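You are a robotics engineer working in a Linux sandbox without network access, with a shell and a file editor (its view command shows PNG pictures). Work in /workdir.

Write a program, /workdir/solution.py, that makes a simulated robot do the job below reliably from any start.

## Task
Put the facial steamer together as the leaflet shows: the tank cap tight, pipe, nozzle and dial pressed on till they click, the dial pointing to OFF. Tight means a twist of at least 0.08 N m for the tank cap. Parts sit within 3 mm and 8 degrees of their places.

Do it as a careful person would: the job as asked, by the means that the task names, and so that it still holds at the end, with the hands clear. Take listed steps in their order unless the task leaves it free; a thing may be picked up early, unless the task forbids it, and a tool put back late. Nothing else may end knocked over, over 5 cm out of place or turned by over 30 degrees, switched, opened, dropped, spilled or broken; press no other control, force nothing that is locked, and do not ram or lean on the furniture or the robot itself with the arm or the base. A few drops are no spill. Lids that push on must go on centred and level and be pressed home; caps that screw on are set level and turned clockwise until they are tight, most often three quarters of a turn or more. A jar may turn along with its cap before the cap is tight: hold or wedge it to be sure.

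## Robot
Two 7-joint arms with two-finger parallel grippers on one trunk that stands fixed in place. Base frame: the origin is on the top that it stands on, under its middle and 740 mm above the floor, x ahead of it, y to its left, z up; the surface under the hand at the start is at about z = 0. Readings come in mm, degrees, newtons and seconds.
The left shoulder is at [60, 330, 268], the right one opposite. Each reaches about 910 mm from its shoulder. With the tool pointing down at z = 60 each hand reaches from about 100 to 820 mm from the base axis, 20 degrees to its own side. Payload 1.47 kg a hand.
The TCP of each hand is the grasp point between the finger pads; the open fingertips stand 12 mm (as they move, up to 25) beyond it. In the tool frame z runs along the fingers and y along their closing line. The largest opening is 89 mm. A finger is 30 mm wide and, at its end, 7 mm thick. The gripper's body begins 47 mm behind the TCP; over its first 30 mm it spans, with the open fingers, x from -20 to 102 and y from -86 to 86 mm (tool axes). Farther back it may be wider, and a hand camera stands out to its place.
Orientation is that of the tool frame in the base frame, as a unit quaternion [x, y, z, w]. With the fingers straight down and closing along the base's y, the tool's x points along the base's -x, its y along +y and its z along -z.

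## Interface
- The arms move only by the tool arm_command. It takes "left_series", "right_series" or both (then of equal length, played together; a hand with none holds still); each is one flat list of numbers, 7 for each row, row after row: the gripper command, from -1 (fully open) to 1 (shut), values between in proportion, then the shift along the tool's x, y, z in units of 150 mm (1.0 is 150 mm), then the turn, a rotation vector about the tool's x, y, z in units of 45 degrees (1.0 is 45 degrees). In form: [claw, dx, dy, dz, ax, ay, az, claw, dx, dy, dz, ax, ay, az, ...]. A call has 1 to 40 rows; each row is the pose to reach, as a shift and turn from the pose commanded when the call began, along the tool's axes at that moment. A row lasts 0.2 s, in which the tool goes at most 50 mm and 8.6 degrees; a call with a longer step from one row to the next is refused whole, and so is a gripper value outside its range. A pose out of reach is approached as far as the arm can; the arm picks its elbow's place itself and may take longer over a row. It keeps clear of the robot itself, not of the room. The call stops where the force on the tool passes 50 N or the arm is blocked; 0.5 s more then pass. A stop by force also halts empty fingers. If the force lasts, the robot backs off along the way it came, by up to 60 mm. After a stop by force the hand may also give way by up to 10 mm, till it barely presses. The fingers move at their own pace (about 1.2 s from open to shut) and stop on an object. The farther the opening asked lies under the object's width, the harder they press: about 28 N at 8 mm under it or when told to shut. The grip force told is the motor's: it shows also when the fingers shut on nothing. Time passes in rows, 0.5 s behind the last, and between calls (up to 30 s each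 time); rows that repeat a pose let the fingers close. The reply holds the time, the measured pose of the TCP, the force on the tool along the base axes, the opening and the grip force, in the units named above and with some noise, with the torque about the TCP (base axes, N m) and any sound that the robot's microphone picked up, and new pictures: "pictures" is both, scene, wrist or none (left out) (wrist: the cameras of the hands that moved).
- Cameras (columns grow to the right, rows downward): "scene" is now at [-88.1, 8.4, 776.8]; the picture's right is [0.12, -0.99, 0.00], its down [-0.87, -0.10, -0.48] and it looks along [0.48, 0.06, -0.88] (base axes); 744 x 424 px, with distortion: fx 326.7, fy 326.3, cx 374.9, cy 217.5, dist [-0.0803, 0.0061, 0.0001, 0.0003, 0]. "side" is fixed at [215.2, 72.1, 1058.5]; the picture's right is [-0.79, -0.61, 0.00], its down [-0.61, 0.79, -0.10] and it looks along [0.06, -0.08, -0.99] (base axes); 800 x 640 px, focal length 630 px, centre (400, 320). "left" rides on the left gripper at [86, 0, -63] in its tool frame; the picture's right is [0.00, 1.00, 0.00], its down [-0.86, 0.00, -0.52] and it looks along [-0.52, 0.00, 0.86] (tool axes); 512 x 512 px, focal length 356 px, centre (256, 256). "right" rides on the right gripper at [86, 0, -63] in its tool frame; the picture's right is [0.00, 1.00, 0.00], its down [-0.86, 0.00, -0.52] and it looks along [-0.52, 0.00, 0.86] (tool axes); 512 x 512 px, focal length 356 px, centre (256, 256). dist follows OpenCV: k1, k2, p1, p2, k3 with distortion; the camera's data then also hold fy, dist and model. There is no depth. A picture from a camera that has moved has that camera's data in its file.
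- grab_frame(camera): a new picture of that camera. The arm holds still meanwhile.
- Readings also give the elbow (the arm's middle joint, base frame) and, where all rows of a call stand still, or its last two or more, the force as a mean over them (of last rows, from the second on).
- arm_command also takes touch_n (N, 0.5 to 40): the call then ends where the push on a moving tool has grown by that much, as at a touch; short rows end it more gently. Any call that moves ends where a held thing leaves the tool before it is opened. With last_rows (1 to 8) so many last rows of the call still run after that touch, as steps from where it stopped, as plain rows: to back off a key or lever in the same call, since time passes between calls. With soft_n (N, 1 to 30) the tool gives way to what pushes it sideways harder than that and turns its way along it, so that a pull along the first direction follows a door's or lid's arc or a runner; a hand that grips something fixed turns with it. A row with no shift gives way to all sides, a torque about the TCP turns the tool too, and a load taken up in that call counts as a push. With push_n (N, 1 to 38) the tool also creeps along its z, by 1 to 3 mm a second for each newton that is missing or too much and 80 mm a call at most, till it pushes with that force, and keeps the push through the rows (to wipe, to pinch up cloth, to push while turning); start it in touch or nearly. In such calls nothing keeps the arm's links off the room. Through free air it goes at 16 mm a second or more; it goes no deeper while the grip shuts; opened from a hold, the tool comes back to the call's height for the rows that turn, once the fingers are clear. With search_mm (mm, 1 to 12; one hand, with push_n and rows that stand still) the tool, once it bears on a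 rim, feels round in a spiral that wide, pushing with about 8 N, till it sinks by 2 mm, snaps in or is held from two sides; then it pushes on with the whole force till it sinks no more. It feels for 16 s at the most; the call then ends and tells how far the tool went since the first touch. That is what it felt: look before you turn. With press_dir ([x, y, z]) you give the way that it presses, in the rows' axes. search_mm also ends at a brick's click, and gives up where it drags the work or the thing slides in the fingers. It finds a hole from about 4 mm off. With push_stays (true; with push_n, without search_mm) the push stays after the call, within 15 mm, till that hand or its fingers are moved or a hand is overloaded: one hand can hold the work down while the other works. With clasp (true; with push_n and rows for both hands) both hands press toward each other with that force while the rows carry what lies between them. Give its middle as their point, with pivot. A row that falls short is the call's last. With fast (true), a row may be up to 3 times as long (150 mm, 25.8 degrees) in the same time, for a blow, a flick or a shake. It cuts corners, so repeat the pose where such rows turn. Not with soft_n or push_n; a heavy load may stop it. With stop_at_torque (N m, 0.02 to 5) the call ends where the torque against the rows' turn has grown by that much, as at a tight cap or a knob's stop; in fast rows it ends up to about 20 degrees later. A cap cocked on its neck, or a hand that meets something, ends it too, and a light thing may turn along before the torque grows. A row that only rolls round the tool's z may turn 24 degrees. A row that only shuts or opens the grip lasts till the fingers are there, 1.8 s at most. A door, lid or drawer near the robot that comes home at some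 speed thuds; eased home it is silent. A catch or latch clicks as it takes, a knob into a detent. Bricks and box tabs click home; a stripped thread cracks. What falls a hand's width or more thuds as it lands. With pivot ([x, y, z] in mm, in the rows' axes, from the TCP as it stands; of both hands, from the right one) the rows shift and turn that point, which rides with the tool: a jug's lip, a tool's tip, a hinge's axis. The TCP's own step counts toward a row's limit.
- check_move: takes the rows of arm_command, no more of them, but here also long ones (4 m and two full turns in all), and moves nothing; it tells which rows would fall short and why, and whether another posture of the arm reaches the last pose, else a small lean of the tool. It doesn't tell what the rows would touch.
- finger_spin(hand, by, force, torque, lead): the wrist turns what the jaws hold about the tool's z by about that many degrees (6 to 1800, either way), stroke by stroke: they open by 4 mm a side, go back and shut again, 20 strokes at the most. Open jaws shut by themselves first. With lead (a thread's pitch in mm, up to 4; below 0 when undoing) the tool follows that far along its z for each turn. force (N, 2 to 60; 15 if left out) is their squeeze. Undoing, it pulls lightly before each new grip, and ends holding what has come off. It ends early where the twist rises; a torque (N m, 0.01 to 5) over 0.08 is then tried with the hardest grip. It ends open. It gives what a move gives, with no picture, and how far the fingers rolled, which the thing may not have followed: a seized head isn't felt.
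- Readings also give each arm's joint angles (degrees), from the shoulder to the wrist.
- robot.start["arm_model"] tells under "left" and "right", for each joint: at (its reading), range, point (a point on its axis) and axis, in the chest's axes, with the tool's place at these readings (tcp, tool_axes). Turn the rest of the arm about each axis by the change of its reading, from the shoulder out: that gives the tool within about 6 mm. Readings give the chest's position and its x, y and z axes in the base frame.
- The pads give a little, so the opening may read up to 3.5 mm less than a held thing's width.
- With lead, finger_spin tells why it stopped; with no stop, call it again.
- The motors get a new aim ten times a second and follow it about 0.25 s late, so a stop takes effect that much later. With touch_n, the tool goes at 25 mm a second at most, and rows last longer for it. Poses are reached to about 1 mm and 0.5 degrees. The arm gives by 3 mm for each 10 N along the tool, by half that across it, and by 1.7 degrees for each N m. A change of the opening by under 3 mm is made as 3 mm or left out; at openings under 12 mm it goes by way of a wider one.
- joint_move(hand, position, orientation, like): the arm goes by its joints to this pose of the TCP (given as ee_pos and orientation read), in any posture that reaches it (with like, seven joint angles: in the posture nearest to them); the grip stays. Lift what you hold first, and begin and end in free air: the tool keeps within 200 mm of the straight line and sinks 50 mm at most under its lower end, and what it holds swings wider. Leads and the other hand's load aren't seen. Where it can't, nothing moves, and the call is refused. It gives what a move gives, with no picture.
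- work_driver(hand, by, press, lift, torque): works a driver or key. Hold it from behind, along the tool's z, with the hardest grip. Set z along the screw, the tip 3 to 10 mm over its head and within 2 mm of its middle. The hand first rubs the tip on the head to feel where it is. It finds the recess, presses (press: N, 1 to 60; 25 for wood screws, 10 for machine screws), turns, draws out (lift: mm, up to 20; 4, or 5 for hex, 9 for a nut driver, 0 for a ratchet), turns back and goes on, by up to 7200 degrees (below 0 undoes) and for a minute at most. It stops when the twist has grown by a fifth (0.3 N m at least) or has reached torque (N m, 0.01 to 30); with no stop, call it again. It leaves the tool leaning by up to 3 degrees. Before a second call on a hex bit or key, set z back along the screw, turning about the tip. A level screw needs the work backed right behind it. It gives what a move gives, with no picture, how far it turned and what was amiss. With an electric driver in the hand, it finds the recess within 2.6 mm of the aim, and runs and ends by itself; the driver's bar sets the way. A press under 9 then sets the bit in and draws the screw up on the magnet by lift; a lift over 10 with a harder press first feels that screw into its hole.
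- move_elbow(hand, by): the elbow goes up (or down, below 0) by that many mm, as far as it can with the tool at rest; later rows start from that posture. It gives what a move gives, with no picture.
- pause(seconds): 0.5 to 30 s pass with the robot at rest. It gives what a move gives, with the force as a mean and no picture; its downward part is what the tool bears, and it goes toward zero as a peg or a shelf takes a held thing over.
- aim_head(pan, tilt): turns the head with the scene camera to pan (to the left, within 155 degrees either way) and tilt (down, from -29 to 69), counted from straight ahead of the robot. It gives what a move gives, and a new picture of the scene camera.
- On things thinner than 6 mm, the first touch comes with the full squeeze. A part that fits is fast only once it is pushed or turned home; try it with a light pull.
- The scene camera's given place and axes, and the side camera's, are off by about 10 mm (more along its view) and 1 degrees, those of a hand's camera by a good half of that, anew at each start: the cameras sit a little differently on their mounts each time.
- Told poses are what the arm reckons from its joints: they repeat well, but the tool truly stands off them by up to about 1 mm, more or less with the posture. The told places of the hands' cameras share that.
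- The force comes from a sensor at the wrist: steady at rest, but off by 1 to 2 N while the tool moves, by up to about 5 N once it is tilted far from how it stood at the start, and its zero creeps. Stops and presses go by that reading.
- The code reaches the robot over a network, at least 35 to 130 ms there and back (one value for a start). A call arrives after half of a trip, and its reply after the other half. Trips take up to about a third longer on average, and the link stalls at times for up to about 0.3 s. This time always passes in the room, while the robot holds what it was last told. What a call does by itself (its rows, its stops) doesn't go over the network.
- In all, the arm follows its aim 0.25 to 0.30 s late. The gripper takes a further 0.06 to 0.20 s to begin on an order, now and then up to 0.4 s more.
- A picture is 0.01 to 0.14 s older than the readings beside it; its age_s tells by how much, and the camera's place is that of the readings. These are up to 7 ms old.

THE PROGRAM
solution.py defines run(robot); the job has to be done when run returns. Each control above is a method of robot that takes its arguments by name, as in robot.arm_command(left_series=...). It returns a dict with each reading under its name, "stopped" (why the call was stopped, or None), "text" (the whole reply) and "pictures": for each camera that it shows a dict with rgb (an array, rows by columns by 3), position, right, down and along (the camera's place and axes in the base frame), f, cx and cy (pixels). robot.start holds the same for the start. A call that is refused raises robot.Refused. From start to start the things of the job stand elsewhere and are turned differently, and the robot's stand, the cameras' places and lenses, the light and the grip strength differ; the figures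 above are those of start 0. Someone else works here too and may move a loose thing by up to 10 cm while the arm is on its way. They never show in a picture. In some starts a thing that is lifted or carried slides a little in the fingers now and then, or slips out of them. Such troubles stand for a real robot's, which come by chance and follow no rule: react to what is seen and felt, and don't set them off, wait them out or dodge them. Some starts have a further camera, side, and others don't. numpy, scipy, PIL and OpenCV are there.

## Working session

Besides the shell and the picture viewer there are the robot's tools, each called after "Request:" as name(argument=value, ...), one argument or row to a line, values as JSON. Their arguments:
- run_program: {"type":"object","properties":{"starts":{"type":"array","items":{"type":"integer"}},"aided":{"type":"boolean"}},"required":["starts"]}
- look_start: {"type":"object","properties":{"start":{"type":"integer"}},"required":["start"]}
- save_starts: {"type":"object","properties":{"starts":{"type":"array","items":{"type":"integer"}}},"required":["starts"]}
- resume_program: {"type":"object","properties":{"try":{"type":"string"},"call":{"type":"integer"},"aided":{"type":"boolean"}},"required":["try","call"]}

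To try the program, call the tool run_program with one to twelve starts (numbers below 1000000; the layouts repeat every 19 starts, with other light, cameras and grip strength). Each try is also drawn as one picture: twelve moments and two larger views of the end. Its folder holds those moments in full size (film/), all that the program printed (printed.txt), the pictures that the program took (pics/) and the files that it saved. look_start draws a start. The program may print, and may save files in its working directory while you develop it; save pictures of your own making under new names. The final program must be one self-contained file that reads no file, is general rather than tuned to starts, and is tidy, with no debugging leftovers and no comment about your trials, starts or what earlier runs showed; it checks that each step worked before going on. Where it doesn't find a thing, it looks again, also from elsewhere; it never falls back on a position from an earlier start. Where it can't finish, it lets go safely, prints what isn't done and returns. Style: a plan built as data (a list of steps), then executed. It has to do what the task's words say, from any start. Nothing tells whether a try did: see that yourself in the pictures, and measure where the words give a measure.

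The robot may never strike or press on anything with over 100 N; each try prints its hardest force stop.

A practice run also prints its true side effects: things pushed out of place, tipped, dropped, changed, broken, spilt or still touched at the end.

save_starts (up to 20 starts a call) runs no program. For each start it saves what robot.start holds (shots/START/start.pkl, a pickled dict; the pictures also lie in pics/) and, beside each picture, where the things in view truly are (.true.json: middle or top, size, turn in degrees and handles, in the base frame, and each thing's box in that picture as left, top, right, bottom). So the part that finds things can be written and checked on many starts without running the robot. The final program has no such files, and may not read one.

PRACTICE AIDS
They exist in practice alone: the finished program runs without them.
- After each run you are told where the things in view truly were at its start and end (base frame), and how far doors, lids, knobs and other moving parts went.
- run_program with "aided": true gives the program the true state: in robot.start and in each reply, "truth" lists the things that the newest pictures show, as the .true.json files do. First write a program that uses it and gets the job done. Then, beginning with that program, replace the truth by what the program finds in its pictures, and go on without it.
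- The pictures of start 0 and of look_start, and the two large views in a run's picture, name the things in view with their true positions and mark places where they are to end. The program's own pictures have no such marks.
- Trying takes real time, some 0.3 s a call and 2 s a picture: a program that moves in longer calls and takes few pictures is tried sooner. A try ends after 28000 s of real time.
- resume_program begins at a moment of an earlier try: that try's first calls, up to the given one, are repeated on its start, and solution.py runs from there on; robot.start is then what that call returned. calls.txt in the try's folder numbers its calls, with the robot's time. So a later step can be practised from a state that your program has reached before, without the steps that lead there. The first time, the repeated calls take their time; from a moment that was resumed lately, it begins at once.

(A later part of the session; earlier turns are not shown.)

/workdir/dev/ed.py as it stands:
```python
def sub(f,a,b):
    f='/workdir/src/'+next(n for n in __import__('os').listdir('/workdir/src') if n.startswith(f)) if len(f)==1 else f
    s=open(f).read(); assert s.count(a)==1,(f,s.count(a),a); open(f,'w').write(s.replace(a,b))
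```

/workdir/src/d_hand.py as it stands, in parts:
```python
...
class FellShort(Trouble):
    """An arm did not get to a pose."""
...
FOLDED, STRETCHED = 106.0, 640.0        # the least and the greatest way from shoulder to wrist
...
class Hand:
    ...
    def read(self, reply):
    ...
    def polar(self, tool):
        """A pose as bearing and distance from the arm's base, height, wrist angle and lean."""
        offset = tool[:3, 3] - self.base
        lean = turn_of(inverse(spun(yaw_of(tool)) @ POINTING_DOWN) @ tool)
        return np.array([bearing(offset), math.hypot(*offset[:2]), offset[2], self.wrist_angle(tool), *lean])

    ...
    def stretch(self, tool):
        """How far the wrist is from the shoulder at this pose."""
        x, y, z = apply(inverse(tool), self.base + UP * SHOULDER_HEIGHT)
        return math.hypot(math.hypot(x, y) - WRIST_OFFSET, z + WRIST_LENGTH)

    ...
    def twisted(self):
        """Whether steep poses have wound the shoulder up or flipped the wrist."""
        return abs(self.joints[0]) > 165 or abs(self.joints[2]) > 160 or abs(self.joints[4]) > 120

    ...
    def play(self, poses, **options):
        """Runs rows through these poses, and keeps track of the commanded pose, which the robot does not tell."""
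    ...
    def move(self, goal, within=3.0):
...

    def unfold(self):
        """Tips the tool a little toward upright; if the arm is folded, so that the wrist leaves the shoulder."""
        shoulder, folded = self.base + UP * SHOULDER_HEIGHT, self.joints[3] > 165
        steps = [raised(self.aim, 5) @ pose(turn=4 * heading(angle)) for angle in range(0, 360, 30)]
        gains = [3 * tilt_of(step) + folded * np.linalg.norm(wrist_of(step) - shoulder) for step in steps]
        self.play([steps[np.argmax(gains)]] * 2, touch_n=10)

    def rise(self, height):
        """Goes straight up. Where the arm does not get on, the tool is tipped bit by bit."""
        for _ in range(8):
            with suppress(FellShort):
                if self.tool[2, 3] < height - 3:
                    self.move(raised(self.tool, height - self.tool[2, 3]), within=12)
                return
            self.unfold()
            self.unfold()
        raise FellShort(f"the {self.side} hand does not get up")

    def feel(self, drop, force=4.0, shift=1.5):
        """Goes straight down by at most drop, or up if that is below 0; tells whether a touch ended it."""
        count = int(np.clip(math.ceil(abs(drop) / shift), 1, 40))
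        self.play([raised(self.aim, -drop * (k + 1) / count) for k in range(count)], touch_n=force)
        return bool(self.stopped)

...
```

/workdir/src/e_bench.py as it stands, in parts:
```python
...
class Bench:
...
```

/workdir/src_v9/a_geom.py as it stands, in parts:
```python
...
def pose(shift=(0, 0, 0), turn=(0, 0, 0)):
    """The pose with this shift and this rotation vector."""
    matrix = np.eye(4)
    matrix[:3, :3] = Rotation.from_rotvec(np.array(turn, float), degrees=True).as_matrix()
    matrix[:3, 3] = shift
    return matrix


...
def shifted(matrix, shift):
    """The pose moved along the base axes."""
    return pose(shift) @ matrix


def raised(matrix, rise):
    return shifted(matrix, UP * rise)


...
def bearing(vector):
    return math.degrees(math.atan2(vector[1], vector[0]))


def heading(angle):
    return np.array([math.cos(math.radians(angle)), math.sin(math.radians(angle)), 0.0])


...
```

```bash
cd /workdir && cat src/g_take.py src/i_plan.py; cat dev/h_stuck.py
```

```text
# ----------------------------------------------------------------------------
# Making room at the body
# ----------------------------------------------------------------------------

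EASE = 16.5                 # the most that a grip on the dial should cost at its seat
SLIDE, SWIVEL = 42.0, 24.0  # so little that the body is still in its place
SHIFTS = {0: 0.0, SLIDE: 1.0, 2 * SLIDE: 12.0}  # each with its cost; the long one is a last resort
RIM_WIDTH = 63.0


def awkwardness(bench, body):
    """What the best grip on the dial would cost at its seat, were the body at this pose with all else on it."""
    trial, home = copy(bench), body @ SEATS[DIAL].pose()
    trial.body, trial.loose, trial.mounted = body, {}, {part: seat.pose() for part, seat in SEATS.items()}
    options = ranked([(cost, (cost, grip)) for cost, grip in seat_grips(trial, DIAL)], 6)
    return next((cost for cost, grip in options if trial.can_reach(home @ grip)), math.inf)


def roomier(bench):
    """A free pose of the body at which the dial is easier to set on; None if none is needed or there is none."""
    options = [(awkwardness(bench, bench.body), None)]
    if options[0][0] <= EASE:
        return None
    stood, relief = on_table(bench.body) if bench.stood is None else bench.stood, Relief(bench.scene(BODY))
    for (shift, effort), swivel in product(SHIFTS.items(), (0, -SWIVEL, SWIVEL)):
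        for angle in range(-90, 91, 30) if shift else [0]:
            goal = shifted(stood @ spun(swivel), shift * heading(angle))
            if relief.room(apply(raised(goal, 2), BODY.skin)) > 4:
                options.append((effort + abs(swivel) / SWIVEL + awkwardness(bench, goal), goal))
    return min(options, key=lambda option: option[0])[1]


def drag_body(bench, goal):
    """Draws the body toward a pose by the rim of its well; it may lag, as the rim turns a little between the pads."""
    hand = bench.hand
    before, after = (Approach(bench, hand_skin(RIM_WIDTH + FINGER_ROOM), without=gone) for gone in ([], [BODY]))
    grips = [pose(WELL) @ straddling(DECK + 4, yaw, 0, RIM_WIDTH) for yaw in range(0, 360, 15)]
    tool = before.cheapest([(after.cost(goal @ grip), bench.body @ grip) for grip in grips])
    if tool is None:
        return
    grip, hand.opening = inverse(bench.body) @ tool, RIM_WIDTH + FINGER_ROOM
    bench.fly(tool)
    if not see_body(bench, hand.look()):
        raise Trouble("the body has been moved")
    hand.lower(on_table(bench.body) @ grip)
    bench.stood = on_table(bench.body) if bench.stood is None else bench.stood
    hand.set_opening(RIM_WIDTH - SQUEEZE)
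    if abs(hand.width - RIM_WIDTH) < 4:
        hand.play(hand.route(hand.aim, goal @ grip), touch_n=15)
    bench.body = on_table(hand.tool @ inverse(grip))
    hand.let_go()
    hand.move(raised(hand.tool, 90))
    see_body(bench, hand.look())


def make_room(bench, _):
    """Slides the body a little if the robot stands so near that the dial could hardly be set on."""
    next(bench.hands_for(bench.loose.get(DIAL, bench.body)[:3, 3], bench.body[:3, 3]), None)
    goal = roomier(bench)
    for _ in range(4):
        if goal is not None and not alike(bench.body, goal, 6, 4):
            drag_body(bench, goal)


# ----------------------------------------------------------------------------
# Picking a part up and putting it down
# ----------------------------------------------------------------------------

PINCH_LEANS = (0, -15, 15, -30, 30, -37, 37, -45, 45, 53, 60)
SPOTS = [(x, y, 0) for x in range(-130, 71, 40) for y in range(-360, 361, 40)]  # to put a part on; from the body
NEAREST = 125.0  # no part is put down nearer to the robot


def seat_approach(bench, part):
    seat = SEATS[part]
    return Approach(bench, hand_skin(part.width + RELEASE), seat.wrist, (part, *seat.onto))


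def seated(bench, part, grip):
    """The tool's poses with which a part in this grip is home, each behind its cost."""
    home = bench.body @ SEATS[part].pose()
    if SEATS[part].aimed:
        return [(abs(spin), home @ spun(spin) @ grip) for spin in (0, -2, 2)]
    return [(0, home @ spun(spin) @ grip) for spin in part.yaws]


def seat_grips(bench, part):
    """The grips with which the hand at work has room to set a part on its seat, each behind its cost."""
    seat, setting, options = SEATS[part], seat_approach(bench, part), []
    home = bench.body @ seat.pose()
    for lean in seat.leans:
        grips = [gripping(part, yaw, lean) for yaw in part.yaws]
        costs = [max(setting.cost(home @ spun(spin) @ grip) for spin in ((-4, 4) if seat.aimed else (0,)))
                 for grip in grips]
        options += zip(costs if seat.aimed else [min(costs)] * len(grips), grips)
    return [(cost, grip) for cost, grip in options if cost < math.inf and fits(part, grip)]


def come_over(bench, part, grip, opening):
    """Brings the open hand close over a loose part; tells whether all round it stands where it was thought to."""
    hand = bench.hand
    hand.opening = opening
    bench.fly(bench.loose[part] @ grip)
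    if track_round(bench, hand.look(), part):
        goal = bench.loose[part] @ grip
        hand.lower(raised(goal, part.top(bench.loose[part]) + 18 - lowest_fingertip(goal, opening)))
        if track_round(bench, hand.look(), part):
            return True
    view = part in bench.loose and bench.overlook(bench.loose[part][:3, 3], 200)
    if view:
        track_round(bench, view, part)
    return False


def pick(bench, part, grip, girth, rest, room):
    """Grips a loose part, unless things round it have moved; tells whether it did."""
    if not come_over(bench, part, grip, girth + room):
        return False
    hand, where = bench.hand, bench.loose.pop(part)
    hand.lower(where @ grip)
    hand.set_opening(girth - SQUEEZE)
    if abs(hand.width - girth) > 3:
        hand.let_go()
        raise Trouble(f"the fingers did not close on the {part.name}")
    held = inverse(hand.tool) @ where
    held[1, 3] -= apply(held, part.middle)[1]   # the jaws have centred it
    hand.load, hand.clicked = Load(part, held, hand.width, rest), False
    if not bench.in_seat(part, where) and hand.feel(-15, force=10, shift=5):
        hand.let_go()
        raise Trouble(f"the {part.name} sticks fast")
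    return True


def see_held(hand, view):
    """Looks how the load has slid or swung between the pads; tells whether it is seen to have kept its bearing."""
    part, where = hand.load.part, hand.carried()
    slid = [raised(where, -slide) for slide in np.arange(0, part.height - part.grip, 0.75)]
    support = [Match(view, part.model, guess, reach=2.0).support() for guess in slid]
    if max(support) > max(FAINT, max(support[:3]) + 0.12):
        where = slid[np.argmax(support)]

    def fit(guess):
        return refine([view], part.model, guess, [], (2, 0.5, 2, 0, 4, 0), 5, spun(yaw_of(hand.tool)))

    found = fit(where)
    if found.support < SURE:
        pads = hand.tool @ pose((0, 0, fingertip(hand.width) - 6))
        guesses = [pads @ pose((aside, 0, 0), (0, swing, 0)) @ inverse(pads) @ guess
                   for guess, swing, aside in product(slid[::5], range(-60, 61, 10), range(-10, 11, 5))]
        guesses = ranked([(-Match(view, part.model, guess, reach=5).clearness(), guess) for guess in guesses], 6)
        found = best(map(fit, guesses), found.support + 0.15, 0) or found
    swung = found.support > SURE and angle_between(where, found.pose) > 7
    drop = where[2, 3] - found.pose[2, 3]
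    where = found.pose if swung else raised(where, -drop * (drop > 5))
    marked = read_mark(view, where) if part is DIAL else None
    hand.load.pose = inverse(hand.tool) @ (where if marked is None else marked)
    return found.support > FAINT and not swung


def pinches(part, where, goal):
    """Grips across a part as it rests, each with its cost and the rest in which it puts the part down at goal tilt."""
    tilt, up, options = tilt_of(where), where[2, :3], []
    for sign, lean, height, clearance in product((1, -1), PINCH_LEANS, np.linspace(*part.flank, 5), (2, 12)):
        before, after = part.resting(sign * tilt), part.resting(sign * goal)
        grip = pose(UP * height) @ tipped(180 + lean - sign * tilt) @ pose((0, 0, 8 - fingertip(part.width)))
        grip = off_floor(off_floor(grip, part.width, before, clearance), part.width, after, 2)
        if (min(PINCH_LEANS) <= lean + sign * (goal - tilt) <= max(PINCH_LEANS)
                and apply(after @ grip, hand_skin(part.width + FINGER_ROOM))[:, 2].min() > 1):
            for yaw in [bearing(-sign * up)] if lies(where) else range(0, 360, 30):
                pinch = spun(yaw) @ grip
                length = purchase(part, pinch)
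                if length >= 4 and fits(part, pinch):
                    options.append((30 / length + abs(height / part.height - 0.5), pinch, after @ spun(-yaw)))
    return options


def raising(part, where):
    """The pinches that turn a fallen part a quarter turn nearer to upright."""
    return [] if stands(where) else pinches(part, where, 0 if lies(where) else 90)


def end_pinches(part, where):
    """Grips on the ends of a short part that lies, in the same form."""
    rest = part.resting(tilt_of(where), 180 - bearing(where[2, :3]))
    return [(0, inverse(rest) @ straddling(2, yaw, lean, part.height), rest)
            for yaw, lean in product((90, 270), (0, -20, 20, -40, 40)) if lies(where) and part.height < 40]


def next_grips(bench, part, rest):
    """The grips in which a part that is left in this rest would have to be taken; none if any will do."""
    if not stands(rest):
        return ranked([(cost, grip) for cost, grip, _ in raising(part, rest)], 16)
    needed = ranked(seat_grips(bench, part), 12) if SEATS[part].aimed else []
    return [grip for grip in needed if bench.can_reach(bench.body @ SEATS[part].pose() @ grip)]


def landing(bench, part, grip, girth, rest):
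    """The tool's pose with which a part in this grip rests free, handy for what is next; None if none is in reach."""
    here = bench.loose.get(part, bench.hand.tool)[:3, 3] * LEVEL
    obstacles = skin_of(bench.scene(part), 12.0)
    obstacles = obstacles[obstacles[:, 2] > TRAY_FLOOR + 3]
    lifted = apply(inverse(rest @ grip) @ raised(rest, 3), part.skin)
    putting = Approach(bench, np.vstack([hand_skin(girth + RELEASE), lifted]), without=[part])
    taking = Approach(bench, hand_skin(part.width + FINGER_ROOM), without=[part])
    spots, places = bench.body[:3, 3] * LEVEL + SPOTS, []
    for spot in bench.grounded(np.vstack([here, spots[spots[:, 0] > NEAREST]])):
        clearance = (np.linalg.norm((obstacles - spot) * LEVEL, axis=1) - 0.3 * obstacles[:, 2]).min()
        for yaw in range(0, 360, 30) if clearance > part.radius else ():
            where = upright(*spot, yaw) @ rest
            cost = 400 / (clearance + 10) + span(spot, here) / 80 + putting.cost(where @ grip)
            places.append((cost, (cost, where)))
    for later in (next_grips(bench, part, rest), [grip]):
        options = [(cost + taking.cost(where @ other), (where, other))
                   for cost, where in ranked(places, 200) for other in later]
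        for where, other in ranked(options, 30):
            if putting.in_reach(where @ grip) and taking.in_reach(where @ other):
                return where @ grip
    return None


def put_down(bench):
    """Sets the load down on a free spot, by touch, and looks how it rests there."""
    hand, load = bench.hand, bench.hand.load
    see_held(hand, hand.look())
    goal = landing(bench, load.part, inverse(load.pose), load.width, load.rest)
    if goal is None:
        raise Trouble(f"there is no room to put the {load.part.name} down")
    bench.fly(goal)
    hand.lower(raised(goal, 40))
    hand.feel(44, force=2.5)
    hand.let_go()
    hand.move(hand.tool @ pose((0, 0, -20)))
    bench.loose[load.part] = goal @ load.pose
    bench.lift()
    if not study(bench, load.part, [goal @ load.pose]):
        del bench.loose[load.part]


def rearrange(bench, part):
    """Puts a loose part down anew: a quarter turn nearer to upright if that can be done, or else at a handier place."""
    where = bench.loose[part]
    tilt = part.falls[0][0] if lies(where) else tilt_of(where)
    ways = [(part.width, raising(part, where)), (part.width, pinches(part, where, tilt)),
            (part.height, end_pinches(part, where))]
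    for room, (girth, grips) in product((FINGER_ROOM, TIGHT_ROOM), ways):
        for _ in bench.hands_for(where[:3, 3]) if grips else ():
            taking = Approach(bench, hand_skin(girth + room), without=[part])
            options = [(own + taking.cost(where @ grip), (grip, rest)) for own, grip, rest in grips]
            reached = (option for option in ranked(options, 40) if taking.in_reach(where @ option[0]))
            for grip, rest in islice(reached, 4):
                if landing(bench, part, grip, girth, rest) is not None:
                    if pick(bench, part, grip, girth, rest, room):
                        put_down(bench)
                    return
    if not study(bench, part, [where]):
        del bench.loose[part]
    raise Trouble(f"no hand can take the {part.name}")


def choose_grip(bench, part):
    """A grip with which a hand can both take a standing part and set it on its seat; None if there is none."""
    where, home = bench.loose[part], bench.body @ SEATS[part].pose()
    for _ in bench.hands_for(where[:3, 3], home[:3, 3], home[:3, 3]):
        taking = Approach(bench, hand_skin(part.width + FINGER_ROOM), without=[part])
        setting = seat_approach(bench, part)
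        options = [(cost + taking.cost(where @ grip), grip) for cost, grip in seat_grips(bench, part)]
        for grip in ranked(options, 80):
            if setting.cheapest(seated(bench, part, grip)) is not None and taking.in_reach(where @ grip):
                return grip
    return None


def take(bench, part):
    """Takes a part in a grip with which it can be set on; finds it, stands it up or moves it first if need be."""
    for _ in range(8):
        if bench.hand.load:
            return
        if part not in bench.loose:
            hunt(bench, part)
        grip = choose_grip(bench, part) if stands(bench.loose[part]) else None
        if grip is None:
            rearrange(bench, part)
        elif pick(bench, part, grip, part.width, ORIGIN, FINGER_ROOM):
            return
    raise Trouble(f"the {part.name} cannot be taken as it is needed")


# ----------------------------------------------------------------------------
# The plan
# ----------------------------------------------------------------------------

@dataclass(frozen=True)
class Step:
    aim: str
    part: Thing
    actions: tuple      # each is called with the bench and the part, and raises Trouble if it did not work


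PLAN = [
    Step("find the body", BODY, (find_body,)),
    Step("find the parts", TRAY, (find_parts,)),
    Step("make room before the dial", BODY, (make_room,)),
    Step("put the filter in its seat", FILTER, (set_on, press_home)),
    Step("put the tank over the filter", TANK, (set_on, press_home)),
    Step("screw the cap tight", CAP, (set_on, screw_down, tighten, press_home)),
    Step("click the pipe into its socket", PIPE, (set_on, press_home)),
    Step("put the basket in the pipe", BASKET, (set_on, press_home)),
    Step("put the wick in the basket", WICK, (set_on, press_home)),
    Step("click the nozzle onto the pipe", NOZZLE, (set_on, check_aim, press_home)),
    Step("click the dial on", DIAL, (set_on, check_aim, press_home)),
    Step("see that the dial points to OFF", DIAL, (check_aim,)),
    Step("take the hands away", BODY, (park_both,)),
]
ATTEMPTS = 5


def back_off(bench, _):
    """After trouble: takes the hand up, waits for anything that fell to come to rest, and puts its load down."""
    hand = bench.hand
    if hand.load and (hand.load.part in bench.mounted or bench.in_seat(hand.load.part, hand.carried())):
        leave(bench, hand.load.part)
    for _ in range(6):
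        if hand.stretch(hand.tool) < FOLDED + 15:
            hand.unfold()
    bench.lift()
    hand.rest(3)
    if hand.load:
        put_down(bench)


def let_go_safely(bench, _):
    """Lowers a load for which no place was found until it touches what is under it, and leaves it there."""
    if bench.hand.load:
        bench.hand.feel(bench.hand.tool[2, 3], force=3)
        bench.hand.let_go()


def attempt(bench, step):
    """Runs a step's actions in turn; tells whether they all worked."""
    try:
        for action in step.actions:
            action(bench, step.part)
    except (Trouble, bench.robot.Refused) as trouble:
        print(f"Trying to {step.aim}: {trouble}.")
        return False
    return True


BACK_OFF = Step("back off", BODY, (back_off,))
GIVE_UP = Step("let go and stand clear", BODY, (let_go_safely, park_both))


def carry_out(bench, step):
    for _ in range(ATTEMPTS):
        if attempt(bench, step):
            return True
        if not attempt(bench, BACK_OFF):
            attempt(bench, BACK_OFF)
    return False


def run(robot):
    bench = Bench(robot)
    for number, step in enumerate(PLAN):
        if not carry_out(bench, step):
            attempt(bench, GIVE_UP)
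            print("Not done: " + "; ".join(left.aim for left in PLAN[number:]) + ".")
            return
    print("The steamer is put together.")

def _HOOK(p):
    b=Bench(p); h=b.hand; h.read(p.start); h.aim=h.tool; h.opening=45; h.load=None
    b.lift(); print(h.joints,h.polar(h.tool))
    for s in PLAN: print(carry_out(b,s))
```

```bash
cd /workdir && cat > /tmp/e1.py <<'EOF'
exec(open('dev/ed.py').read())
s=open('src/d_hand.py').read()
a=s.index('    def unfold(self):'); b=s.index('    def feel(self')
s=s[:a]+'''    def unfold(self):
        """Tips the wrist away from the shoulder, as an arm that is folded to its end may not get straight up."""
        for _ in range(6):
            if self.stretch(self.tool) < FOLDED + 15:
                steps = [raised(self.aim, 5) @ pose(turn=4 * heading(angle)) for angle in range(0, 360, 30)]
                self.play([max(steps, key=self.stretch)] * 2, touch_n=10)

    def rise(self, height):
        """Goes straight up. Where the arm does not get on, it goes outward if it is folded, and else inward."""
        for _ in range(5):
            with suppress(FellShort):
                if self.tool[2, 3] < height - 3:
                    self.move(raised(self.tool, height - self.tool[2, 3]), within=12)
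                return
            outward = heading(bearing(self.tool[:3, 3] - self.base))
            self.play([shifted(self.aim, outward * (10 if self.joints[3] > 150 else -10))] * 2, touch_n=10)
        raise FellShort(f"the {self.side} hand does not get up")

'''+s[b:]
open('src/d_hand.py','w').write(s)
sub('i','''    for _ in range(6):
        if hand.stretch(hand.tool) < FOLDED + 15:
            hand.unfold()
''','''    hand.unfold()
''')
EOF
python /tmp/e1.py && cat dev/h_stuck.py && sed -n 1,80p dev/build.py
```

```text
def _HOOK(p):
    b=Bench(p); h=b.hand; h.read(p.start); h.aim=h.tool; h.opening=45; h.load=None
    b.lift(); print(h.joints,h.polar(h.tool))
    for s in PLAN: print(carry_out(b,s))
"""build.py final | [until=N] [resume=RUN:step.action[:call]] [hook=file]"""
import sys,glob,pickle,ast
src=''.join(open(f).read() for f in sorted(glob.glob('/workdir/src/*.py')))
o=dict(a.split('=') for a in sys.argv[1:] if '=' in a)
if 'final' not in sys.argv:
    res=None
    if 'resume' in o:
        run,ij,*c=o['resume'].split(':'); i,j=map(int,ij.split('.'))
        st=pickle.load(open(glob.glob(f'/workdir/runs/{run}*/states.pkl')[0],'rb'))
        k=[k for k in st if k[:2]==(i,j) and (not c or k[2]==int(c[0]))][0]; res=(k[2],i,j,st[k]); print('resume at call',k[2])
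    src+='\n_RESUME=%r\n_UNTIL=%d\n_PAD=%d\n_HOOK=None\n'%(res,int(o.get('until',99)),int(o.get('pad',0)))+open('/workdir/dev/wrap.py').read()
    if 'hook' in o: src+=open(o['hook']).read()
ast.parse(src); open('/workdir/solution.py','w').write(src)
print(len(src.splitlines()),'lines')
```

```bash
cd /workdir && cat src/f_find.py
```

```text
# ----------------------------------------------------------------------------
# Finding the body, and setting the cameras true by it
# ----------------------------------------------------------------------------

ASTRAY = 130.0                          # how far from its last place a thing is looked for first
CLEAR, SURE, LIKELY = 0.75, 0.6, 0.48   # the support that needs no second look, that finds, and that confirms a thing
FAINT = 0.4                             # with less support, a thing is not as it was thought to be
HEAD_AIMS = ((0, 63), (0, 63), (-30, 63), (30, 63), (0, 45))
WORK_AREA = (280, -60)
CALIBRATION_VIEWS = (  # the TCP's height, the wrist's angle, and how far to the side of the body the camera looks
    (175, -80, 35), (175, 80, -35), (130, 0, 45), (130, 0, -45))


def best(sightings, support, shown=0.55):
    """The sighting with the most evidence, of those with enough support that show enough of the thing."""
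    return max((s for s in sightings if s.support >= support and s.shown >= shown),
               key=lambda s: s.evidence, default=None)


def on_table(where):
    return upright(*where[:2, 3], 0, bearing(where[:, 0]))


def scan_body(bench, view, reach, sweep, lifts=(0,), slack=(8, 8, 1, 0, 0, 5)):
    """The body within reach and sweep of its last pose; where the camera is not yet true it may seem lifted."""
    thing = Thing("assembly", BODY.model + bench.assembly(bench.mounted), 60, BODY.height)
    rests = [rest for lift in lifts for rest in turns(upright(0, 0, lift, bearing(bench.body[:, 0])), sweep, 3, 72)]
    guesses = scan(view, thing, rests, patch(bench.body[:3, 3], reach, BODY.grain), BODY.grain)
    return best([refine([view], thing.model, guess, [], slack, 6) for guess in guesses], SURE, 0.4)


def see_body(bench, view):
    """Brings the body's pose up to date; tells whether the hand can go on as planned."""
    last = on_table(bench.body)
    found = refine([view], BODY.model + bench.assembly(bench.mounted), last, [], (2, 2, 0.2, 0, 0, 2), 6)
    if found.shown < 0.15:
        return True
    if found.support < CLEAR:
        found = best(filter(None, [found, scan_body(bench, view, 20, 20)]), LIKELY, 0)
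    if found is None:
        refind_body(bench)
        return False
    bench.body = found.pose
    return alike(last, found.pose, 4, 4)


def refind_body(bench):
    for height, wrist in ((230, 0), (LOOKOUT, 0), (LOOKOUT, 80), (LOOKOUT, -80)):
        view = bench.overlook(bench.body[:3, 3] + UP * DECK, height, wrist)
        found = view and scan_body(bench, view, ASTRAY + 20, 120)
        if found:
            bench.body = found.pose
            return
    raise Trouble("the body is not to be seen")


def shot_of_body(bench, height, wrist, aside, reach, sweep):
    """One of the shots that solve_mount takes; None if the hand does not get there or does not see the body."""
    hand = bench.hand
    goals = [hand.overlooking(bench.body[:3, 3] + UP * DECK, height + rise, wrist) @ pose((0, aside, 0))
             for rise in (0, 40) if height + rise <= LOOKOUT]
    goal = next((goal for goal in goals if bench.leeway(goal) > 0 and hand.reaches(hand.path([goal], 4))), None)
    if goal is None:
        return None
    hand.opening = FULL_OPENING
    hand.move(goal)
    view = hand.look()
    found = scan_body(bench, view, reach, sweep, (-12, 0, 12), (10, 10, 10, 1, 1, 5))
    if found is None:
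        return None
    bench.body = on_table(found.pose)
    hand.white = hand.white * colour_cast(view, found.pose)
    return view, hand.wrist, found.pose


def colour_cast(view, body):
    """The colour that the body's white deck has in a view."""
    colour = np.linalg.solve(CHANNELS, view.colour(apply(body, patch((0, 0), 60, 5) + UP * DECK)))
    return colour / colour.mean()


def calibrate(bench, hand):
    """Finds how a hand's camera sits on its wrist, from views of the body all round."""
    bench.use(hand)
    for wrist in (0, 0, 60, -60):
        hand.rise(LOOKOUT)
        shots = [shot_of_body(bench, LOOKOUT, wrist, 0, ASTRAY + 20, 90)]
        if shots[0]:
            shots += [shot_of_body(bench, *view, 30, 16) for view in CALIBRATION_VIEWS]
        shots = [shot for shot in shots if shot]
        if len(shots) >= 4:
            mount, body, support = solve_mount(shots, hand.mount)
            if support > SURE:
                hand.mount, hand.calibrated, bench.body = mount, True, body
                return


def head_view(bench, pan, tilt):
    picture = bench.robot.aim_head(pan=pan, tilt=tilt)["pictures"]["scene"]
    return View(picture, told_camera(picture))


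def find_leaflet(bench):
    """The pose of the leaflet behind the body; if it is not to be seen, as near a one as leaves room to work."""
    behind = bench.body[:3, 3] + (280, 0, 0)
    for tilt in (55, 45):
        view = head_view(bench, bearing(behind), tilt)
        guesses = scan(view, LEAFLET, turns(spun(-90), 70, LEAFLET.grain, 250), patch(behind, 220, 8), LEAFLET.grain)
        found = best([refine([view], LEAFLET.model, guess, [], (20, 20, 0, 0, 0, 10), 6) for guess in guesses], LIKELY)
        if found:
            return found.pose
    return upright(*behind - (60, 0, 0), -90)


def body_guesses(bench):
    """Poses at which the head camera makes out the body, the likeliest of each picture first."""
    spots = patch(WORK_AREA, 420, 5)
    spots = spots[np.abs(spots[:, 0] - WORK_AREA[0]) < 200]
    for pan, tilt in HEAD_AIMS:
        view = head_view(bench, pan, tilt)
        sightings = [refine([view], BODY.model, guess, [], (20, 20, 10, 0, 0, 10))
                     for guess in scan(view, BODY, turns(ORIGIN, 360, 9, 110), spots, 5)]
        yield from ranked([(-s.support, on_table(s.pose)) for s in sightings if s.support > LIKELY], 2)
        park_both(bench)


def park_both(bench, _=None):
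    for hand in bench.hands:
        bench.park(hand)


def find_body(bench, _):
    """Finds the body, and sets the camera of each hand that is near enough to work on it."""
    for guess in body_guesses(bench):
        bench.body, bench.workspace = guess, Box(*guess[:3, 3] + WORKSPACE)
        park_both(bench)
        bench.leaflet = find_leaflet(bench)
        near = [hand for hand in bench.hands if span(guess[:, 3], hand.base) < 510]
        for hand in near:
            calibrate(bench, hand)
        if any(hand.calibrated for hand in near):
            return
    raise Trouble("the body is not to be seen")


# ----------------------------------------------------------------------------
# Finding the loose things
# ----------------------------------------------------------------------------

CROSS = np.array([(0, 0, 0), (1, 0, 0), (-1, 0, 0), (0, 1, 0), (0, -1, 0)]) / 3  # in a part's widths
SEATED_SLACK = (1, 1, 1, 4, 4)


def scan_tray(bench, view, centre):
    guesses = scan(view, TRAY, turns(ORIGIN, TRAY.period, TRAY.grain, 110), patch(centre, 200, TRAY.grain), TRAY.grain)
    found = best([refine([view], TRAY.model, guess, placed(BODY.model, bench.body), (20, 20, 0, 0, 0, 10), 6)
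                  for guess in guesses if gap(guess, bench.body) > 120], LIKELY)
    if found:
        bench.trays = [tray for tray in bench.trays if gap(tray, found.pose) > 150] + [found.pose]
    return found


def fit_part(bench, views, part, guess):
    """The part's pose near a guess; it has no support where the colour is wrong or something else stands."""
    slack, reach = (5, 5, 2 * (len(views) > 1), 0, 0, 20 if part.period else 0), 4.0
    if lies(guess):
        slack, reach = (5, 5, 3, 6, 6, 15), 4 + part.height / 20 * (len(views) > 1)
    elif bench.in_seat(part, guess):
        slack = SEATED_SLACK + slack[5:]
    found = refine(views, part.model, guess, bench.scene(), slack, reach)
    found.support /= part.clarity
    cross = apply(found.pose, part.middle) + CROSS * part.width
    if bench.occupied(part, found.pose) or not any(view.tinted(cross, part.tints) for view in views):
        found.support = 0.0
    return found


def scan_part(bench, view, part, centre, reach, falls=()):
    """Sightings of a part within reach of a point, upright or fallen in one of these ways."""
    guesses = []
    for tilt, roll in ((0, 0), *falls):
        rest = part.resting(tilt, roll)
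        step = part.grain * (1.4 if lies(rest) else 1)
        spots = bench.grounded(patch(centre, reach, step))
        middles = spots + apply(rest, part.middle)
        open_to_view = cast(placed(LEAFLET.model, bench.leaflet), view.eye, middles - view.eye)[0] > 1
        spots = spots[open_to_view & view.tinted(middles[:, None] + CROSS * part.width, part.tints)]
        rests = turns(rest, 360, step, part.height / 2) if lies(rest) else turns(rest, part.period, step, 24)
        guesses += scan(view, part, rests, spots, step)
    return [fit_part(bench, [view], part, guess) for guess in guesses]


def study(bench, part, guesses):
    """Looks from three sides for a part at or near guesses that lie at one place; tells whether it is there."""
    middle, height = apply(guesses[0], part.middle), max(part.top(guesses[0]) + 60, 150)
    views = [view for wrist in (-80, 0, 80) if (view := bench.overlook(middle, height, wrist))]

    def best_fit(poses, support):
        rough = views and best([fit_part(bench, views, part, other) for where in poses
                                for other in part.lookalikes(where)], 0.7 * support)
        return best([fit_part(bench, views, part, rough.pose)], support) if rough else None

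    found = best_fit(guesses, LIKELY)
    if found is None or found.support < CLEAR:
        sightings = [sighting for view in views for sighting in scan_part(bench, view, part, middle, 45, part.falls)]
        nearby = best_fit(ranked([(-s.evidence, s.pose) for s in sightings if s.support > LIKELY], 4), SURE)
        found = best(filter(None, (found, nearby)), LIKELY)
    if found:
        note(bench, views[-1], part, found.pose)
    return found is not None


def note(bench, view, part, where):
    """Records a loose part's pose. The dial keeps the yaw that it had until its mark is read anew."""
    if part is DIAL and stands(where):
        where = upright(*where[:3, 3], bearing(bench.loose.get(DIAL, where)[:, 0]))
        marked = read_mark(view, where)
        where = where if marked is None else marked
    bench.loose[part] = where


def track(bench, view, part):
    """Brings a loose part's pose up to date; tells whether it is found, or is out of the view's sight."""
    last = bench.loose[part]
    there = fit_part(bench, [view], part, last)
    if there.shown < 0.5 or (not stands(last) and there.support > LIKELY):
        return True
    found = (best([there], SURE, 0) or best(scan_part(bench, view, part, last[:3, 3], ASTRAY), SURE)
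             or best([there], LIKELY, 0))
    if found:
        note(bench, view, part, found.pose)
    return found is not None


def track_round(bench, view, part):
    """Tracks a part and its neighbours; tells whether all stand where they stood. Forgets the part if it is gone."""
    known = {other: where for other, where in bench.loose.items() if gap(where, bench.loose[part]) < 200}
    if part not in [other for other in PARTS if other in known and track(bench, view, other)]:
        del bench.loose[part]
        return False
    stayed = all(alike(where, bench.loose[other], 5, 12 if other is part else 360) for other, where in known.items())
    if not stayed:
        scan_tray(bench, view, bench.loose[part][:3, 3])
    return stayed


def find_parts(bench, _):
    """Looks for a tray on either side of the body and for the parts in them, and then for any part still missing."""
    places = [bench.body[:3, 3] * LEVEL + (0, side * 290, 0) for side in (bench.hand.outward, -bench.hand.outward)]
    for wrist, place in product((0, 80, -80), places):
        view = bench.overlook(place, LOOKOUT, wrist) if bench.missing() else None
        tray = view and scan_tray(bench, view, place)
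        view = tray and bench.overlook(tray.pose[:3, 3], 220, wrist)
        for part in bench.missing() if view else ():
            neutral = part.tints <= {"white", "dark"}
            found = best(scan_part(bench, view, part, tray.pose[:3, 3], 140), CLEAR if neutral else SURE)
            if found:
                note(bench, view, part, found.pose)
    for part in bench.missing():
        hunt(bench, part)


def hunt(bench, part):
    """Looks all over the table for a part that may have fallen, first under the hand."""
    seat, here, tried = SEATS[part], bench.hand.tool[:3, 3] * LEVEL, []
    grid = [bench.body[:3, 3] * LEVEL + (x, y, 0) for x in (-80, 120) for y in range(-460, 461, 230)]
    for wrist, point in product((0, 90, -90), [here] + sorted(grid, key=lambda point: span(point, here))):
        view = bench.overlook(point, LOOKOUT, wrist)
        if view is None:
            continue
        sightings = scan_part(bench, view, part, point, 220, part.falls)
        sightings += [fit_part(bench, [view], part, bench.body @ seat.pose(foot))
                      for foot in np.arange(seat.foot, seat.mouth + 1, 4.0)]
        guesses = ranked([(-s.support, s.pose) for s in sightings if s.support > LIKELY and s.shown > 0.4], 6)
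        middles = [apply(guess, part.middle) for guess in guesses]
        for middle in middles:
            if all(span(middle, other) > 20 for other in tried):
                tried.append(middle)
                if study(bench, part, list(compress(guesses, [span(middle, other) < 30 for other in middles]))):
                    return
    raise Trouble(f"the {part.name} is not to be seen")
```

```bash
cd /workdir && cat > dev/h_stuck.py <<'EOF'

def _HOOK(p):
    b=Bench(p); h=b.hands[1]; b.hand=h; h.read(p.start); h.aim=h.tool; h.opening=45; h.load=None
    h.rise(175); print(h.joints,h.polar(h.tool))
    h.rise(295); print(h.joints,h.polar(h.tool), h.twisted())
EOF
cat dev/wrap.py | head -80; python dev/build.py pad=1 resume=060_start239:5.0:436 until=5 hook=dev/h_stuck.py
```

```text
# ---- DEV WRAPPER ----
import sys as _sys, pickle as _pk, time as _time, traceback as _tb
np.set_printoptions(precision=1, suppress=True, linewidth=220)
_NAMES={'steamer leaflet':LEAFLET,'steamer body':BODY,'charcoal filter':FILTER,'water tank':TANK,'tank cap':CAP,'steam pipe':PIPE,'aroma basket':BASKET,'aroma wick':WICK,'swivel nozzle':NOZZLE,'dial knob':DIAL}
_BY={t.name:t for t in _NAMES.values()}
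_TRUTH={}; _LOG=[]; _FITS=[]; _STATES={}; _P=[None]
def _tpose(t):
    p=upright(t['centre'][0],t['centre'][1],t['foot_top_z'][0],t['yaw'])
    return p@pose((0,9,0)) if 'nozzle' in t['name'] else p
def _who(skip=2):
    f=_sys._getframe(skip); o=[]
    while f and f.f_code.co_name not in('run','_run'):
        n=f.f_code.co_name
        if not n.startswith(('_','<')) and n not in('play','call','carry_out','attempt') and [n]!=o[-1:]: o.append(n)
        f=f.f_back
    return '>'.join(reversed(o))
class _Proxy:
    def __init__(s,robot): s.r=robot; s.n=_RESUME[0] if _RESUME else 0; s.start=robot.start; s.Refused=robot.Refused; s.keep('start',{},robot.start); s.bench=None
    def keep(s,name,kw,rep):
        for t in rep.get('truth') or []:
            if t['name'] in _NAMES: _TRUTH[_NAMES[t['name']]]=t
        r=dict(rep); r['pictures']={k:{**p,'rgb':cv2.imencode('.png',np.asarray(p['rgb']),[16,1])[1]} for k,p in (rep.get('pictures') or {}).items()}
        _LOG.append((s.n,name,kw,r))
    def __getattr__(s,name):
        def call(**kw):
            try: rep=getattr(s.r,name)(**kw)
            except s.Refused as e:
                print('   REFUSED',name,_who(),str(e)[:200]); _LOG.append((s.n,name,kw,None)); raise
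            s.n+=1
            s.keep(name,kw,rep)
            if name=='check_move':
                if 'short' in rep['text']: print('   check',_who()[-40:],rep['text'][:130])
                elif not _STATES.get('okay'): _STATES['okay']=1; print('   check ok text:',rep['text'][:200])
                return rep
            side=next((k[:-7] for k in kw if k.endswith('_series')),kw.get('camera',kw.get('hand')))
            if side in('left','right'):
                T=pose(rep[side+'_ee_pos'],Rotation.from_quat(rep[side+'_orientation']).as_rotvec(degrees=True))
                extra=[l[:130] for l in rep['text'].split('\n') if not l.startswith(('left','right','chest','head','t:'))]
                if kw.get('pictures'): print('%d LOOK %s %s %s'%(s.n,side[0],_who(),T[:3,3]))
                else: print('%d t%.0f %s %s %s yaw%.0f j7 %.0f F%s T%s w%.1f'%(s.n,rep['t'],side[0],_who(),T[:3,3],yaw_of(T),rep[side+'_joint angles'][6],np.array(rep.get(side+'_mean force',rep[side+'_force'])),rep[side+'_ft_torque'],rep[side+'_width']),{k:v for k,v in kw.items() if k in('push_n','search_mm')} or '',extra or '')
            else: print(s.n,name,kw)
            return rep
        return call
_refine=refine
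def _err(th,p):
    if th not in _TRUTH: return ''
    t=_TRUTH[th]
    if t['tilt']>3: return 'mid err%s TILT%d/%d'%((apply(p,th.middle)-t['centre']),t['tilt'],tilt_of(p))
    g=_tpose(t); return 'err%s'%(p-g)[:3,3]+(' %.1f'%wrap(bearing(p[:,0])-bearing(g[:,0])) if th.period or th is DIAL else '')
def refine(views,model,guess,others,slack,reach=4.0,axes=ORIGIN):
    r=_refine(views,model,guess,others,slack,reach,axes)
    th=next((t for t in (*_NAMES.values(),TRAY,LEAFLET) if t.model is model),BODY if model[0][0] is BODY.model[0][0] else None)
    who=_who().split('>')[-3:]
    print('      fit %s %s %.2f/%.2f e%.0f at%s moved%s %s'%(th.name if th else 'stack','>'.join(who),r.support,r.shown,r.evidence,r.pose[:3,3],(r.pose-guess)[:3,3],_err(th,r.pose)))
    _FITS.append((_P[0].n,th and th.name,who,[v.camera for v in views],guess,slack,reach,r.pose,r.support,r.shown,_TRUTH.get(th),_P[0].bench.hand.white))
    return r
_see_held=see_held
def see_held(h,view):
    a=h.carried(); ok=_see_held(h,view); b=h.carried()
    print('      held',h.load.part.name,'before',_err(h.load.part,a),'after',_err(h.load.part,b),'SLIDE %.1f'%(a-b)[2,3] if abs((a-b)[2,3])>.1 else '')
    _FITS.append((_P[0].n,h.load.part.name,['held'],[view.camera],a,None,None,b,0,0,_TRUTH.get(h.load.part),h.white))
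    if not ok: print('   SWUNG %.0f'%angle_between(a,b))
    return ok
_pick=pick
def pick(bench,part,grip,girth,rest,room):
    t=bench.loose[part]@grip; h=bench.hand
    print('   PICK',part.name,h.side,'polar',h.polar(t),'stretch %.0f'%h.stretch(t),'leeway %.0f'%bench.leeway(t),'tilt %.0f->%.0f'%(tilt_of(bench.loose[part]),tilt_of(rest)),'purchase',purchase(part,grip),'room',room,'cpu %.0f'%_time.process_time())
    return _pick(bench,part,grip,girth,rest,room)
_solve=solve_mount
def solve_mount(shots,mount):
    m,b,s=_solve(shots,mount); d=inverse(mount)@m
    print('   MOUNT',d[:3,3],turn_of(d).round(2).tolist(),'support %.2f'%s,'body err',(b-_tpose(_TRUTH[BODY]))[:2,3] if BODY in _TRUTH else b[:2,3])
    return m,b,s
_mark=read_mark
def read_mark(view,dial):
    m=_mark(view,dial)
    print('      mark',m if m is None else 'dial yaw %.1f'%bearing(m[:,0]),'true',_TRUTH.get(DIAL,{}).get('yaw'))
    return m
resume at call 436
2342 lines
```

Request:
resume_program(
  try="060_start239",
  call=616,
  aided=true,
)

```text
start 239: the program ran to its end; ended at 1050 s after 7 calls; force stops 0; side effects: none; picture: runs/062_start239/film.png
truly, at the start (base frame, mm): steamer body middle [204.0, -244.0, 32.0], turned -78.0 degrees; charcoal filter middle [245.0, 7.0, 19.0], turned -90.0 degrees; water tank middle [235.0, 72.0, 53.0], turned -90.0 degrees; aroma basket middle [163.0, -437.0, 18.0], turned -89.0 degrees; aroma wick middle [233.0, -441.0, 23.0], turned -89.0 degrees; tank cap middle [175.0, -58.0, 13.0], turned -90.0 degrees; steam pipe middle [231.0, -596.0, 54.0], turned -89.0 degrees; swivel nozzle middle [221.0, -514.0, 41.0], turned -69.0 degrees; dial knob middle [245.0, -53.0, 13.0], turned -150.0 degrees; honey stock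 carton middle [590.0, 125.0, 55.0], turned -91.0 degrees; steamer leaflet middle [470.0, -279.0, 133.0], turned -101.0 degrees; right steamer tray middle [194.0, -522.0, 7.0], turned -89.0 degrees; left steamer tray middle [205.0, 27.0, 7.0], turned -90.0 degrees
truly, at the end (base frame, mm): steamer body middle [227.0, -211.0, 32.0], turned -98.0 degrees; water tank middle [254.0, -172.0, 94.0], turned 34.0 degrees; aroma basket middle [163.0, -437.0, 18.0], turned -89.0 degrees; aroma wick middle [233.0, -441.0, 23.0], turned -89.0 degrees; tank cap middle [216.0, 30.0, 13.0], turned 112.0 degrees; steam pipe middle [231.0, -596.0, 54.0], turned -89.0 degrees; swivel nozzle middle [221.0, -514.0, 41.0], turned -69.0 degrees; dial knob middle [245.0, -53.0, 13.0], turned -150.0 degrees; left steamer tray middle [205.0, 27.0, 7.0], turned -90.0 degrees; aloe stock carton middle [590.0, 365.0, 55.0], turned -88.0 degrees; honey stock carton middle [590.0, 125.0, 55.0], turned -91.0 degrees; steamer leaflet middle [470.0, -279.0, 133.0], turned -101.0 degrees
                                                                                                                                                                                                                                                                                                                                                                                                                                                                                                                                                                                                                                                                                                                                                                                                                                                                                                                                                                                                                                                                                                                                                                                                                                                                                                                                                                       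                                                                                                                                                                                                                                                                                                                                                                                                                                                                                                                                                                                                                                                                                                                                                                                                                                                                                                                                                                                                                                                                                                                                                                               
TROUBLES
 (439, 'the right hand fell short')
```

```bash
cd /workdir && cut -c1-250 runs/062_start239/printed.txt | head -30; grep -n "^14[0-9] \|^15[0-2] \|fit " runs/060_start237/printed.txt | awk -F: '$1>0' | sed -n '/^[0-9]*:144 /,/^[0-9]*:152 /p' | cut -c1-200 | head -60
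```

```text
437 t1042 r rise>move [200.5   2.9 142.5] yaw-120 j7 0 F[ 0.4 -0.3  0.5] T[-0.03, 0.07, 0.04] w44.9  
438 t1043 r rise>move [200.5   2.9 143.8] yaw-120 j7 1 F[ 0.3 -0.1  0.3] T[-0.02, 0.07, 0.03] w44.9  
439 t1044 r rise>move [200.6   2.8 143.8] yaw-120 j7 1 F[ 0.3 -0.1  0.3] T[-0.03, 0.07, 0.02] w44.9  
!! TROUBLE the right hand fell short
440 t1045 r rise [204.8  12.3 143.4] yaw-120 j7 -0 F[ 0.4 -0.2  0.4] T[-0.03, 0.08, 0.04] w44.9  
441 t1048 r rise>move [204.7  12.1 175.4] yaw-120 j7 55 F[ 0.5 -0.2  0.4] T[-0.03, 0.09, 0.06] w44.9  
[170.7, 46.7, -108.0, 180.8, -28.7, -56.3, 55.2] [ 67.1 371.4 175.4  -7.    0.   59.9   0. ]
442 t1049 r rise>move [204.8  12.  295.1] yaw-120 j7 97 F[ 0.3 -0.2  0.4] T[-0.04, 0.06, 0.03] w44.9  
443 t1050 r rise>move>raise_elbow [204.6  11.9 295. ] yaw-120 j7 96 F[ 0.4 -0.5  0.3] T[-0.01, 0.07, 0.07] w44.9  
[174.3, 63.4, -144.0, 163.3, -85.5, -54.2, 96.0] [ 67.1 371.2 295.   -6.9   0.1  59.8   0.1] True
END calls 443 cpu 1
                                                                                                                                                                                                                                                          
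TROUBLES
 (439, 'the right hand fell short')
```

```bash
cd /workdir && awk '/^13[0-9] |^14[0-9] |^15[0-9] /{n=$1} n>=136 && n<=156' runs/060_start237/printed.txt | cut -c1-190 | head -90
```

```text
136 t225 r set_on>take>hunt>study>overlook>fly>move [193.6 -30.1 158.5] yaw-190 j7 66 F[0.3 0.3 0. ] T[-0.02, 0.05, 0.0] w69.6  
137 t226 r set_on>take>hunt>study>overlook>lower>feel [193.6 -29.7 150.4] yaw-190 j7 66 F[0.1 0.  0.3] T[0.0, 0.03, 0.01] w69.6  
138 LOOK r set_on>take>hunt>study>overlook>look [193.6 -29.7 150.6]
140 t228 r set_on>take>hunt>study>overlook>fly>rise>move [194.  -30.1 159. ] yaw-190 j7 66 F[ 0.1  0.1 -0.2] T[-0.01, 0.03, 0.0] w69.6  
141 t231 r set_on>take>hunt>study>overlook>fly>move [177.6  -2.1 158.7] yaw-110 j7 -5 F[0.2 0.  0.1] T[0.01, 0.03, 0.01] w69.6  
142 t232 r set_on>take>hunt>study>overlook>lower>feel [177.5  -2.  150.5] yaw-110 j7 -5 F[0.2 0.2 0.1] T[-0.02, 0.03, 0.01] w69.6  
143 LOOK r set_on>take>hunt>study>overlook>look [177.5  -2.1 150.4]
145 t234 r set_on>take>hunt>study>overlook>fly>rise>move [177.6  -1.8 159.2] yaw-110 j7 -5 F[ 0.2  0.2 -0.2] T[-0.01, 0.05, 0.01] w69.6  
146 t237 r set_on>take>hunt>study>overlook>fly>move [153.2  -7.1 159.2] yaw-50 j7 -60 F[0.3 0.1 0. ] T[-0.01, 0.05, 0.01] w69.6  
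147 t238 r set_on>take>hunt>study>overlook>lower>feel [153.4  -7.1 149.1] yaw-50 j7 -60 F[ 0.  -0.1  0.1] T[0.03, 0.0, 0.0] w69.6  
148 LOOK r set_on>take>hunt>study>overlook>look [153.5  -6.9 149.6]
      fit filter study>best_fit>fit_part 0.90/0.69 e54 at[186.3 -25.8  12.3] moved[ 2.1 -2.   0.5] mid err[ 0.4 -0.9  0.3] TILT90/90
      fit filter study>best_fit>fit_part 0.34/0.73 e-6 at[185.4 -24.5  12.1] moved[ 1.6 -0.5  0.3] mid err[ 0.1 -5.8  1.1] TILT90/86
      fit filter study>best_fit>fit_part 0.42/0.73 e-2 at[184.9 -25.1  15.3] moved[ 1.2 -1.1 -4.3] mid err[-0.2 -4.7 -1.3] TILT90/108
      fit filter study>best_fit>fit_part 0.46/0.66 e6 at[185.5 -24.7  12.3] moved[ 0.6  0.4 -3. ] mid err[-0.  -4.5 -2. ] TILT90/99
      fit filter study>scan_part>fit_part 0.76/0.84 e15 at[172.6 -24.3   4. ] moved[0.2 0.1 0. ] mid err[ 1.6 -1.3  7. ] TILT90/0
      fit filter study>scan_part>fit_part 0.59/0.88 e9 at[183.  -25.4   4. ] moved[-1.4  0.5  0. ] mid err[12.  -2.4  7. ] TILT90/0
      fit filter study>scan_part>fit_part 0.62/0.87 e10 at[178.7 -25.1   4. ] moved[ 0.3 -0.7  0. ] mid err[ 7.7 -2.1  7. ] TILT90/0
      fit filter study>scan_part>fit_part 0.93/0.64 e24 at[186.7 -26.   13.6] moved[ 0.3 -0.6  1.6] mid err[ 0.8 -0.9  1.2] TILT90/91
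      fit filter study>scan_part>fit_part 0.95/0.64 e22 at[156.9 -21.9  12.7] moved[0.4 0.4 0.7] mid err[ 0.8 -0.9  1.1] TILT90/88
      fit filter study>scan_part>fit_part 0.34/0.67 e-5 at[193.7  10.5  13.7] moved[0.8 1.1 1.7] mid err[12.1 22.9  2.7] TILT90/86
      fit filter study>scan_part>fit_part 0.47/1.00 e-1 at[181.1  11.5   4. ] moved[-0.3 -0.1  0. ] mid err[10.1 34.5  7. ] TILT90/0
      fit filter study>scan_part>fit_part 0.41/0.70 e-3 at[166.  -21.8   4. ] moved[1.1 1.1 0. ] mid err[-5.   1.2  7. ] TILT90/0
      fit filter study>scan_part>fit_part 0.46/1.00 e-1 at[180.3   7.9   4. ] moved[0.4 2.3 0. ] mid err[ 9.3 30.9  7. ] TILT90/0
      fit filter study>scan_part>fit_part 0.67/0.57 e7 at[156.1 -24.2  12.2] moved[-0.5  0.1  0.2] mid err[-0.1 -3.5  0.1] TILT90/90
      fit filter study>scan_part>fit_part 0.75/0.54 e10 at[185.6 -29.2  12. ] moved[ 1.9  1.3 -0. ] mid err[ 0.1 -2.3 -0.4] TILT90/91
      fit filter study>scan_part>fit_part 0.47/0.66 e2 at[185.9 -18.3  14.8] moved[1.4 0.1 2.8] mid err[ 1.4 -1.7  4.1] TILT90/84
      fit filter study>scan_part>fit_part 0.46/0.85 e-1 at[163.2 -24.6   4. ] moved[-0.1 -0.2  0. ] mid err[-7.8 -1.6  7. ] TILT90/0
      fit filter study>scan_part>fit_part 0.31/0.89 e-5 at[156.2 -15.3   4. ] moved[-1.2  0.1  0. ] mid err[-14.8   7.7   7. ] TILT90/0
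      fit filter study>scan_part>fit_part 0.39/0.90 e-3 at[124.7 -23.5   4. ] moved[-1.2  0.8  0. ] mid err[-46.3  -0.5   7. ] TILT90/0
      fit filter study>scan_part>fit_part 0.88/0.62 e15 at[187.2 -27.4   9.4] moved[ 1.4  1.  -2.6] mid err[ 1.3 -2.3 -2.7] TILT90/90
      fit filter study>scan_part>fit_part 0.88/0.61 e16 at[157.4 -23.    9.4] moved[ 0.2 -1.7 -2.6] mid err[ 1.3 -2.2 -2.6] TILT90/90
      fit filter study>scan_part>fit_part 0.53/0.43 e4 at[166.5 -39.6  12.6] moved[-0.8  1.3  0.6] mid err[-3.7 -1.6 -0.1] TILT90/92
      fit filter study>best_fit>fit_part 0.38/0.76 e-11 at[182.1 -25.3   2. ] moved[-0.9  0.1 -2. ] mid err[11.1 -2.3  5. ] TILT90/0
      fit filter study>best_fit>fit_part 0.92/0.69 e58 at[156.6 -21.7  12.3] moved[0.5 2.4 0.1] mid err[ 0.4 -0.9  0.3] TILT90/89
      fit filter study>best_fit>fit_part 0.87/0.70 e50 at[156.5 -21.8  11.9] moved[-0.   2.5 -0.4] mid err[ 0.4 -0.8  0.6] TILT90/87
      fit filter study>best_fit>fit_part 0.91/0.68 e52 at[156.6 -21.9  12.8] moved[-0.1  2.4 -7.3] mid err[ 0.4 -0.9  0.4] TILT90/91
150 t247 r set_on>take>hunt>study>overlook>fly>rise>move [153.5  -6.7 159.5] yaw-50 j7 -60 F[ 0.  -0.1 -0.2] T[0.03, 0.0, 0.01] w69.6  
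151 t252 r set_on>take>hunt>study>overlook>fly>move [336.  -98.2 211.2] yaw-206 j7 62 F[-0.2  0.2  0.1] T[-0.03, -0.02, 0.0] w69.6  
152 t255 r set_on>take>hunt>study>overlook>fly>move [ 408.1 -194.1  241.1] yaw68 j7 128 F[0.2 0.1 0. ] T[-0.01, 0.04, 0.01] w69.6  
153 LOOK r set_on>take>hunt>study>overlook>look [ 408. -194.  241.]
155 t261 r set_on>take>hunt>study>overlook>fly>move [434.7 -83.9 240.1] yaw-131 j7 -16 F[0.3 0.  0. ] T[0.01, 0.05, 0.0] w69.6  
156 t262 r set_on>take>hunt>study>overlook>fly>move [436.9 -54.1 240.5] yaw-91 j7 -52 F[ 0.1 -0.1  0.1] T[0.02, 0.02, 0.0] w69.6  
```

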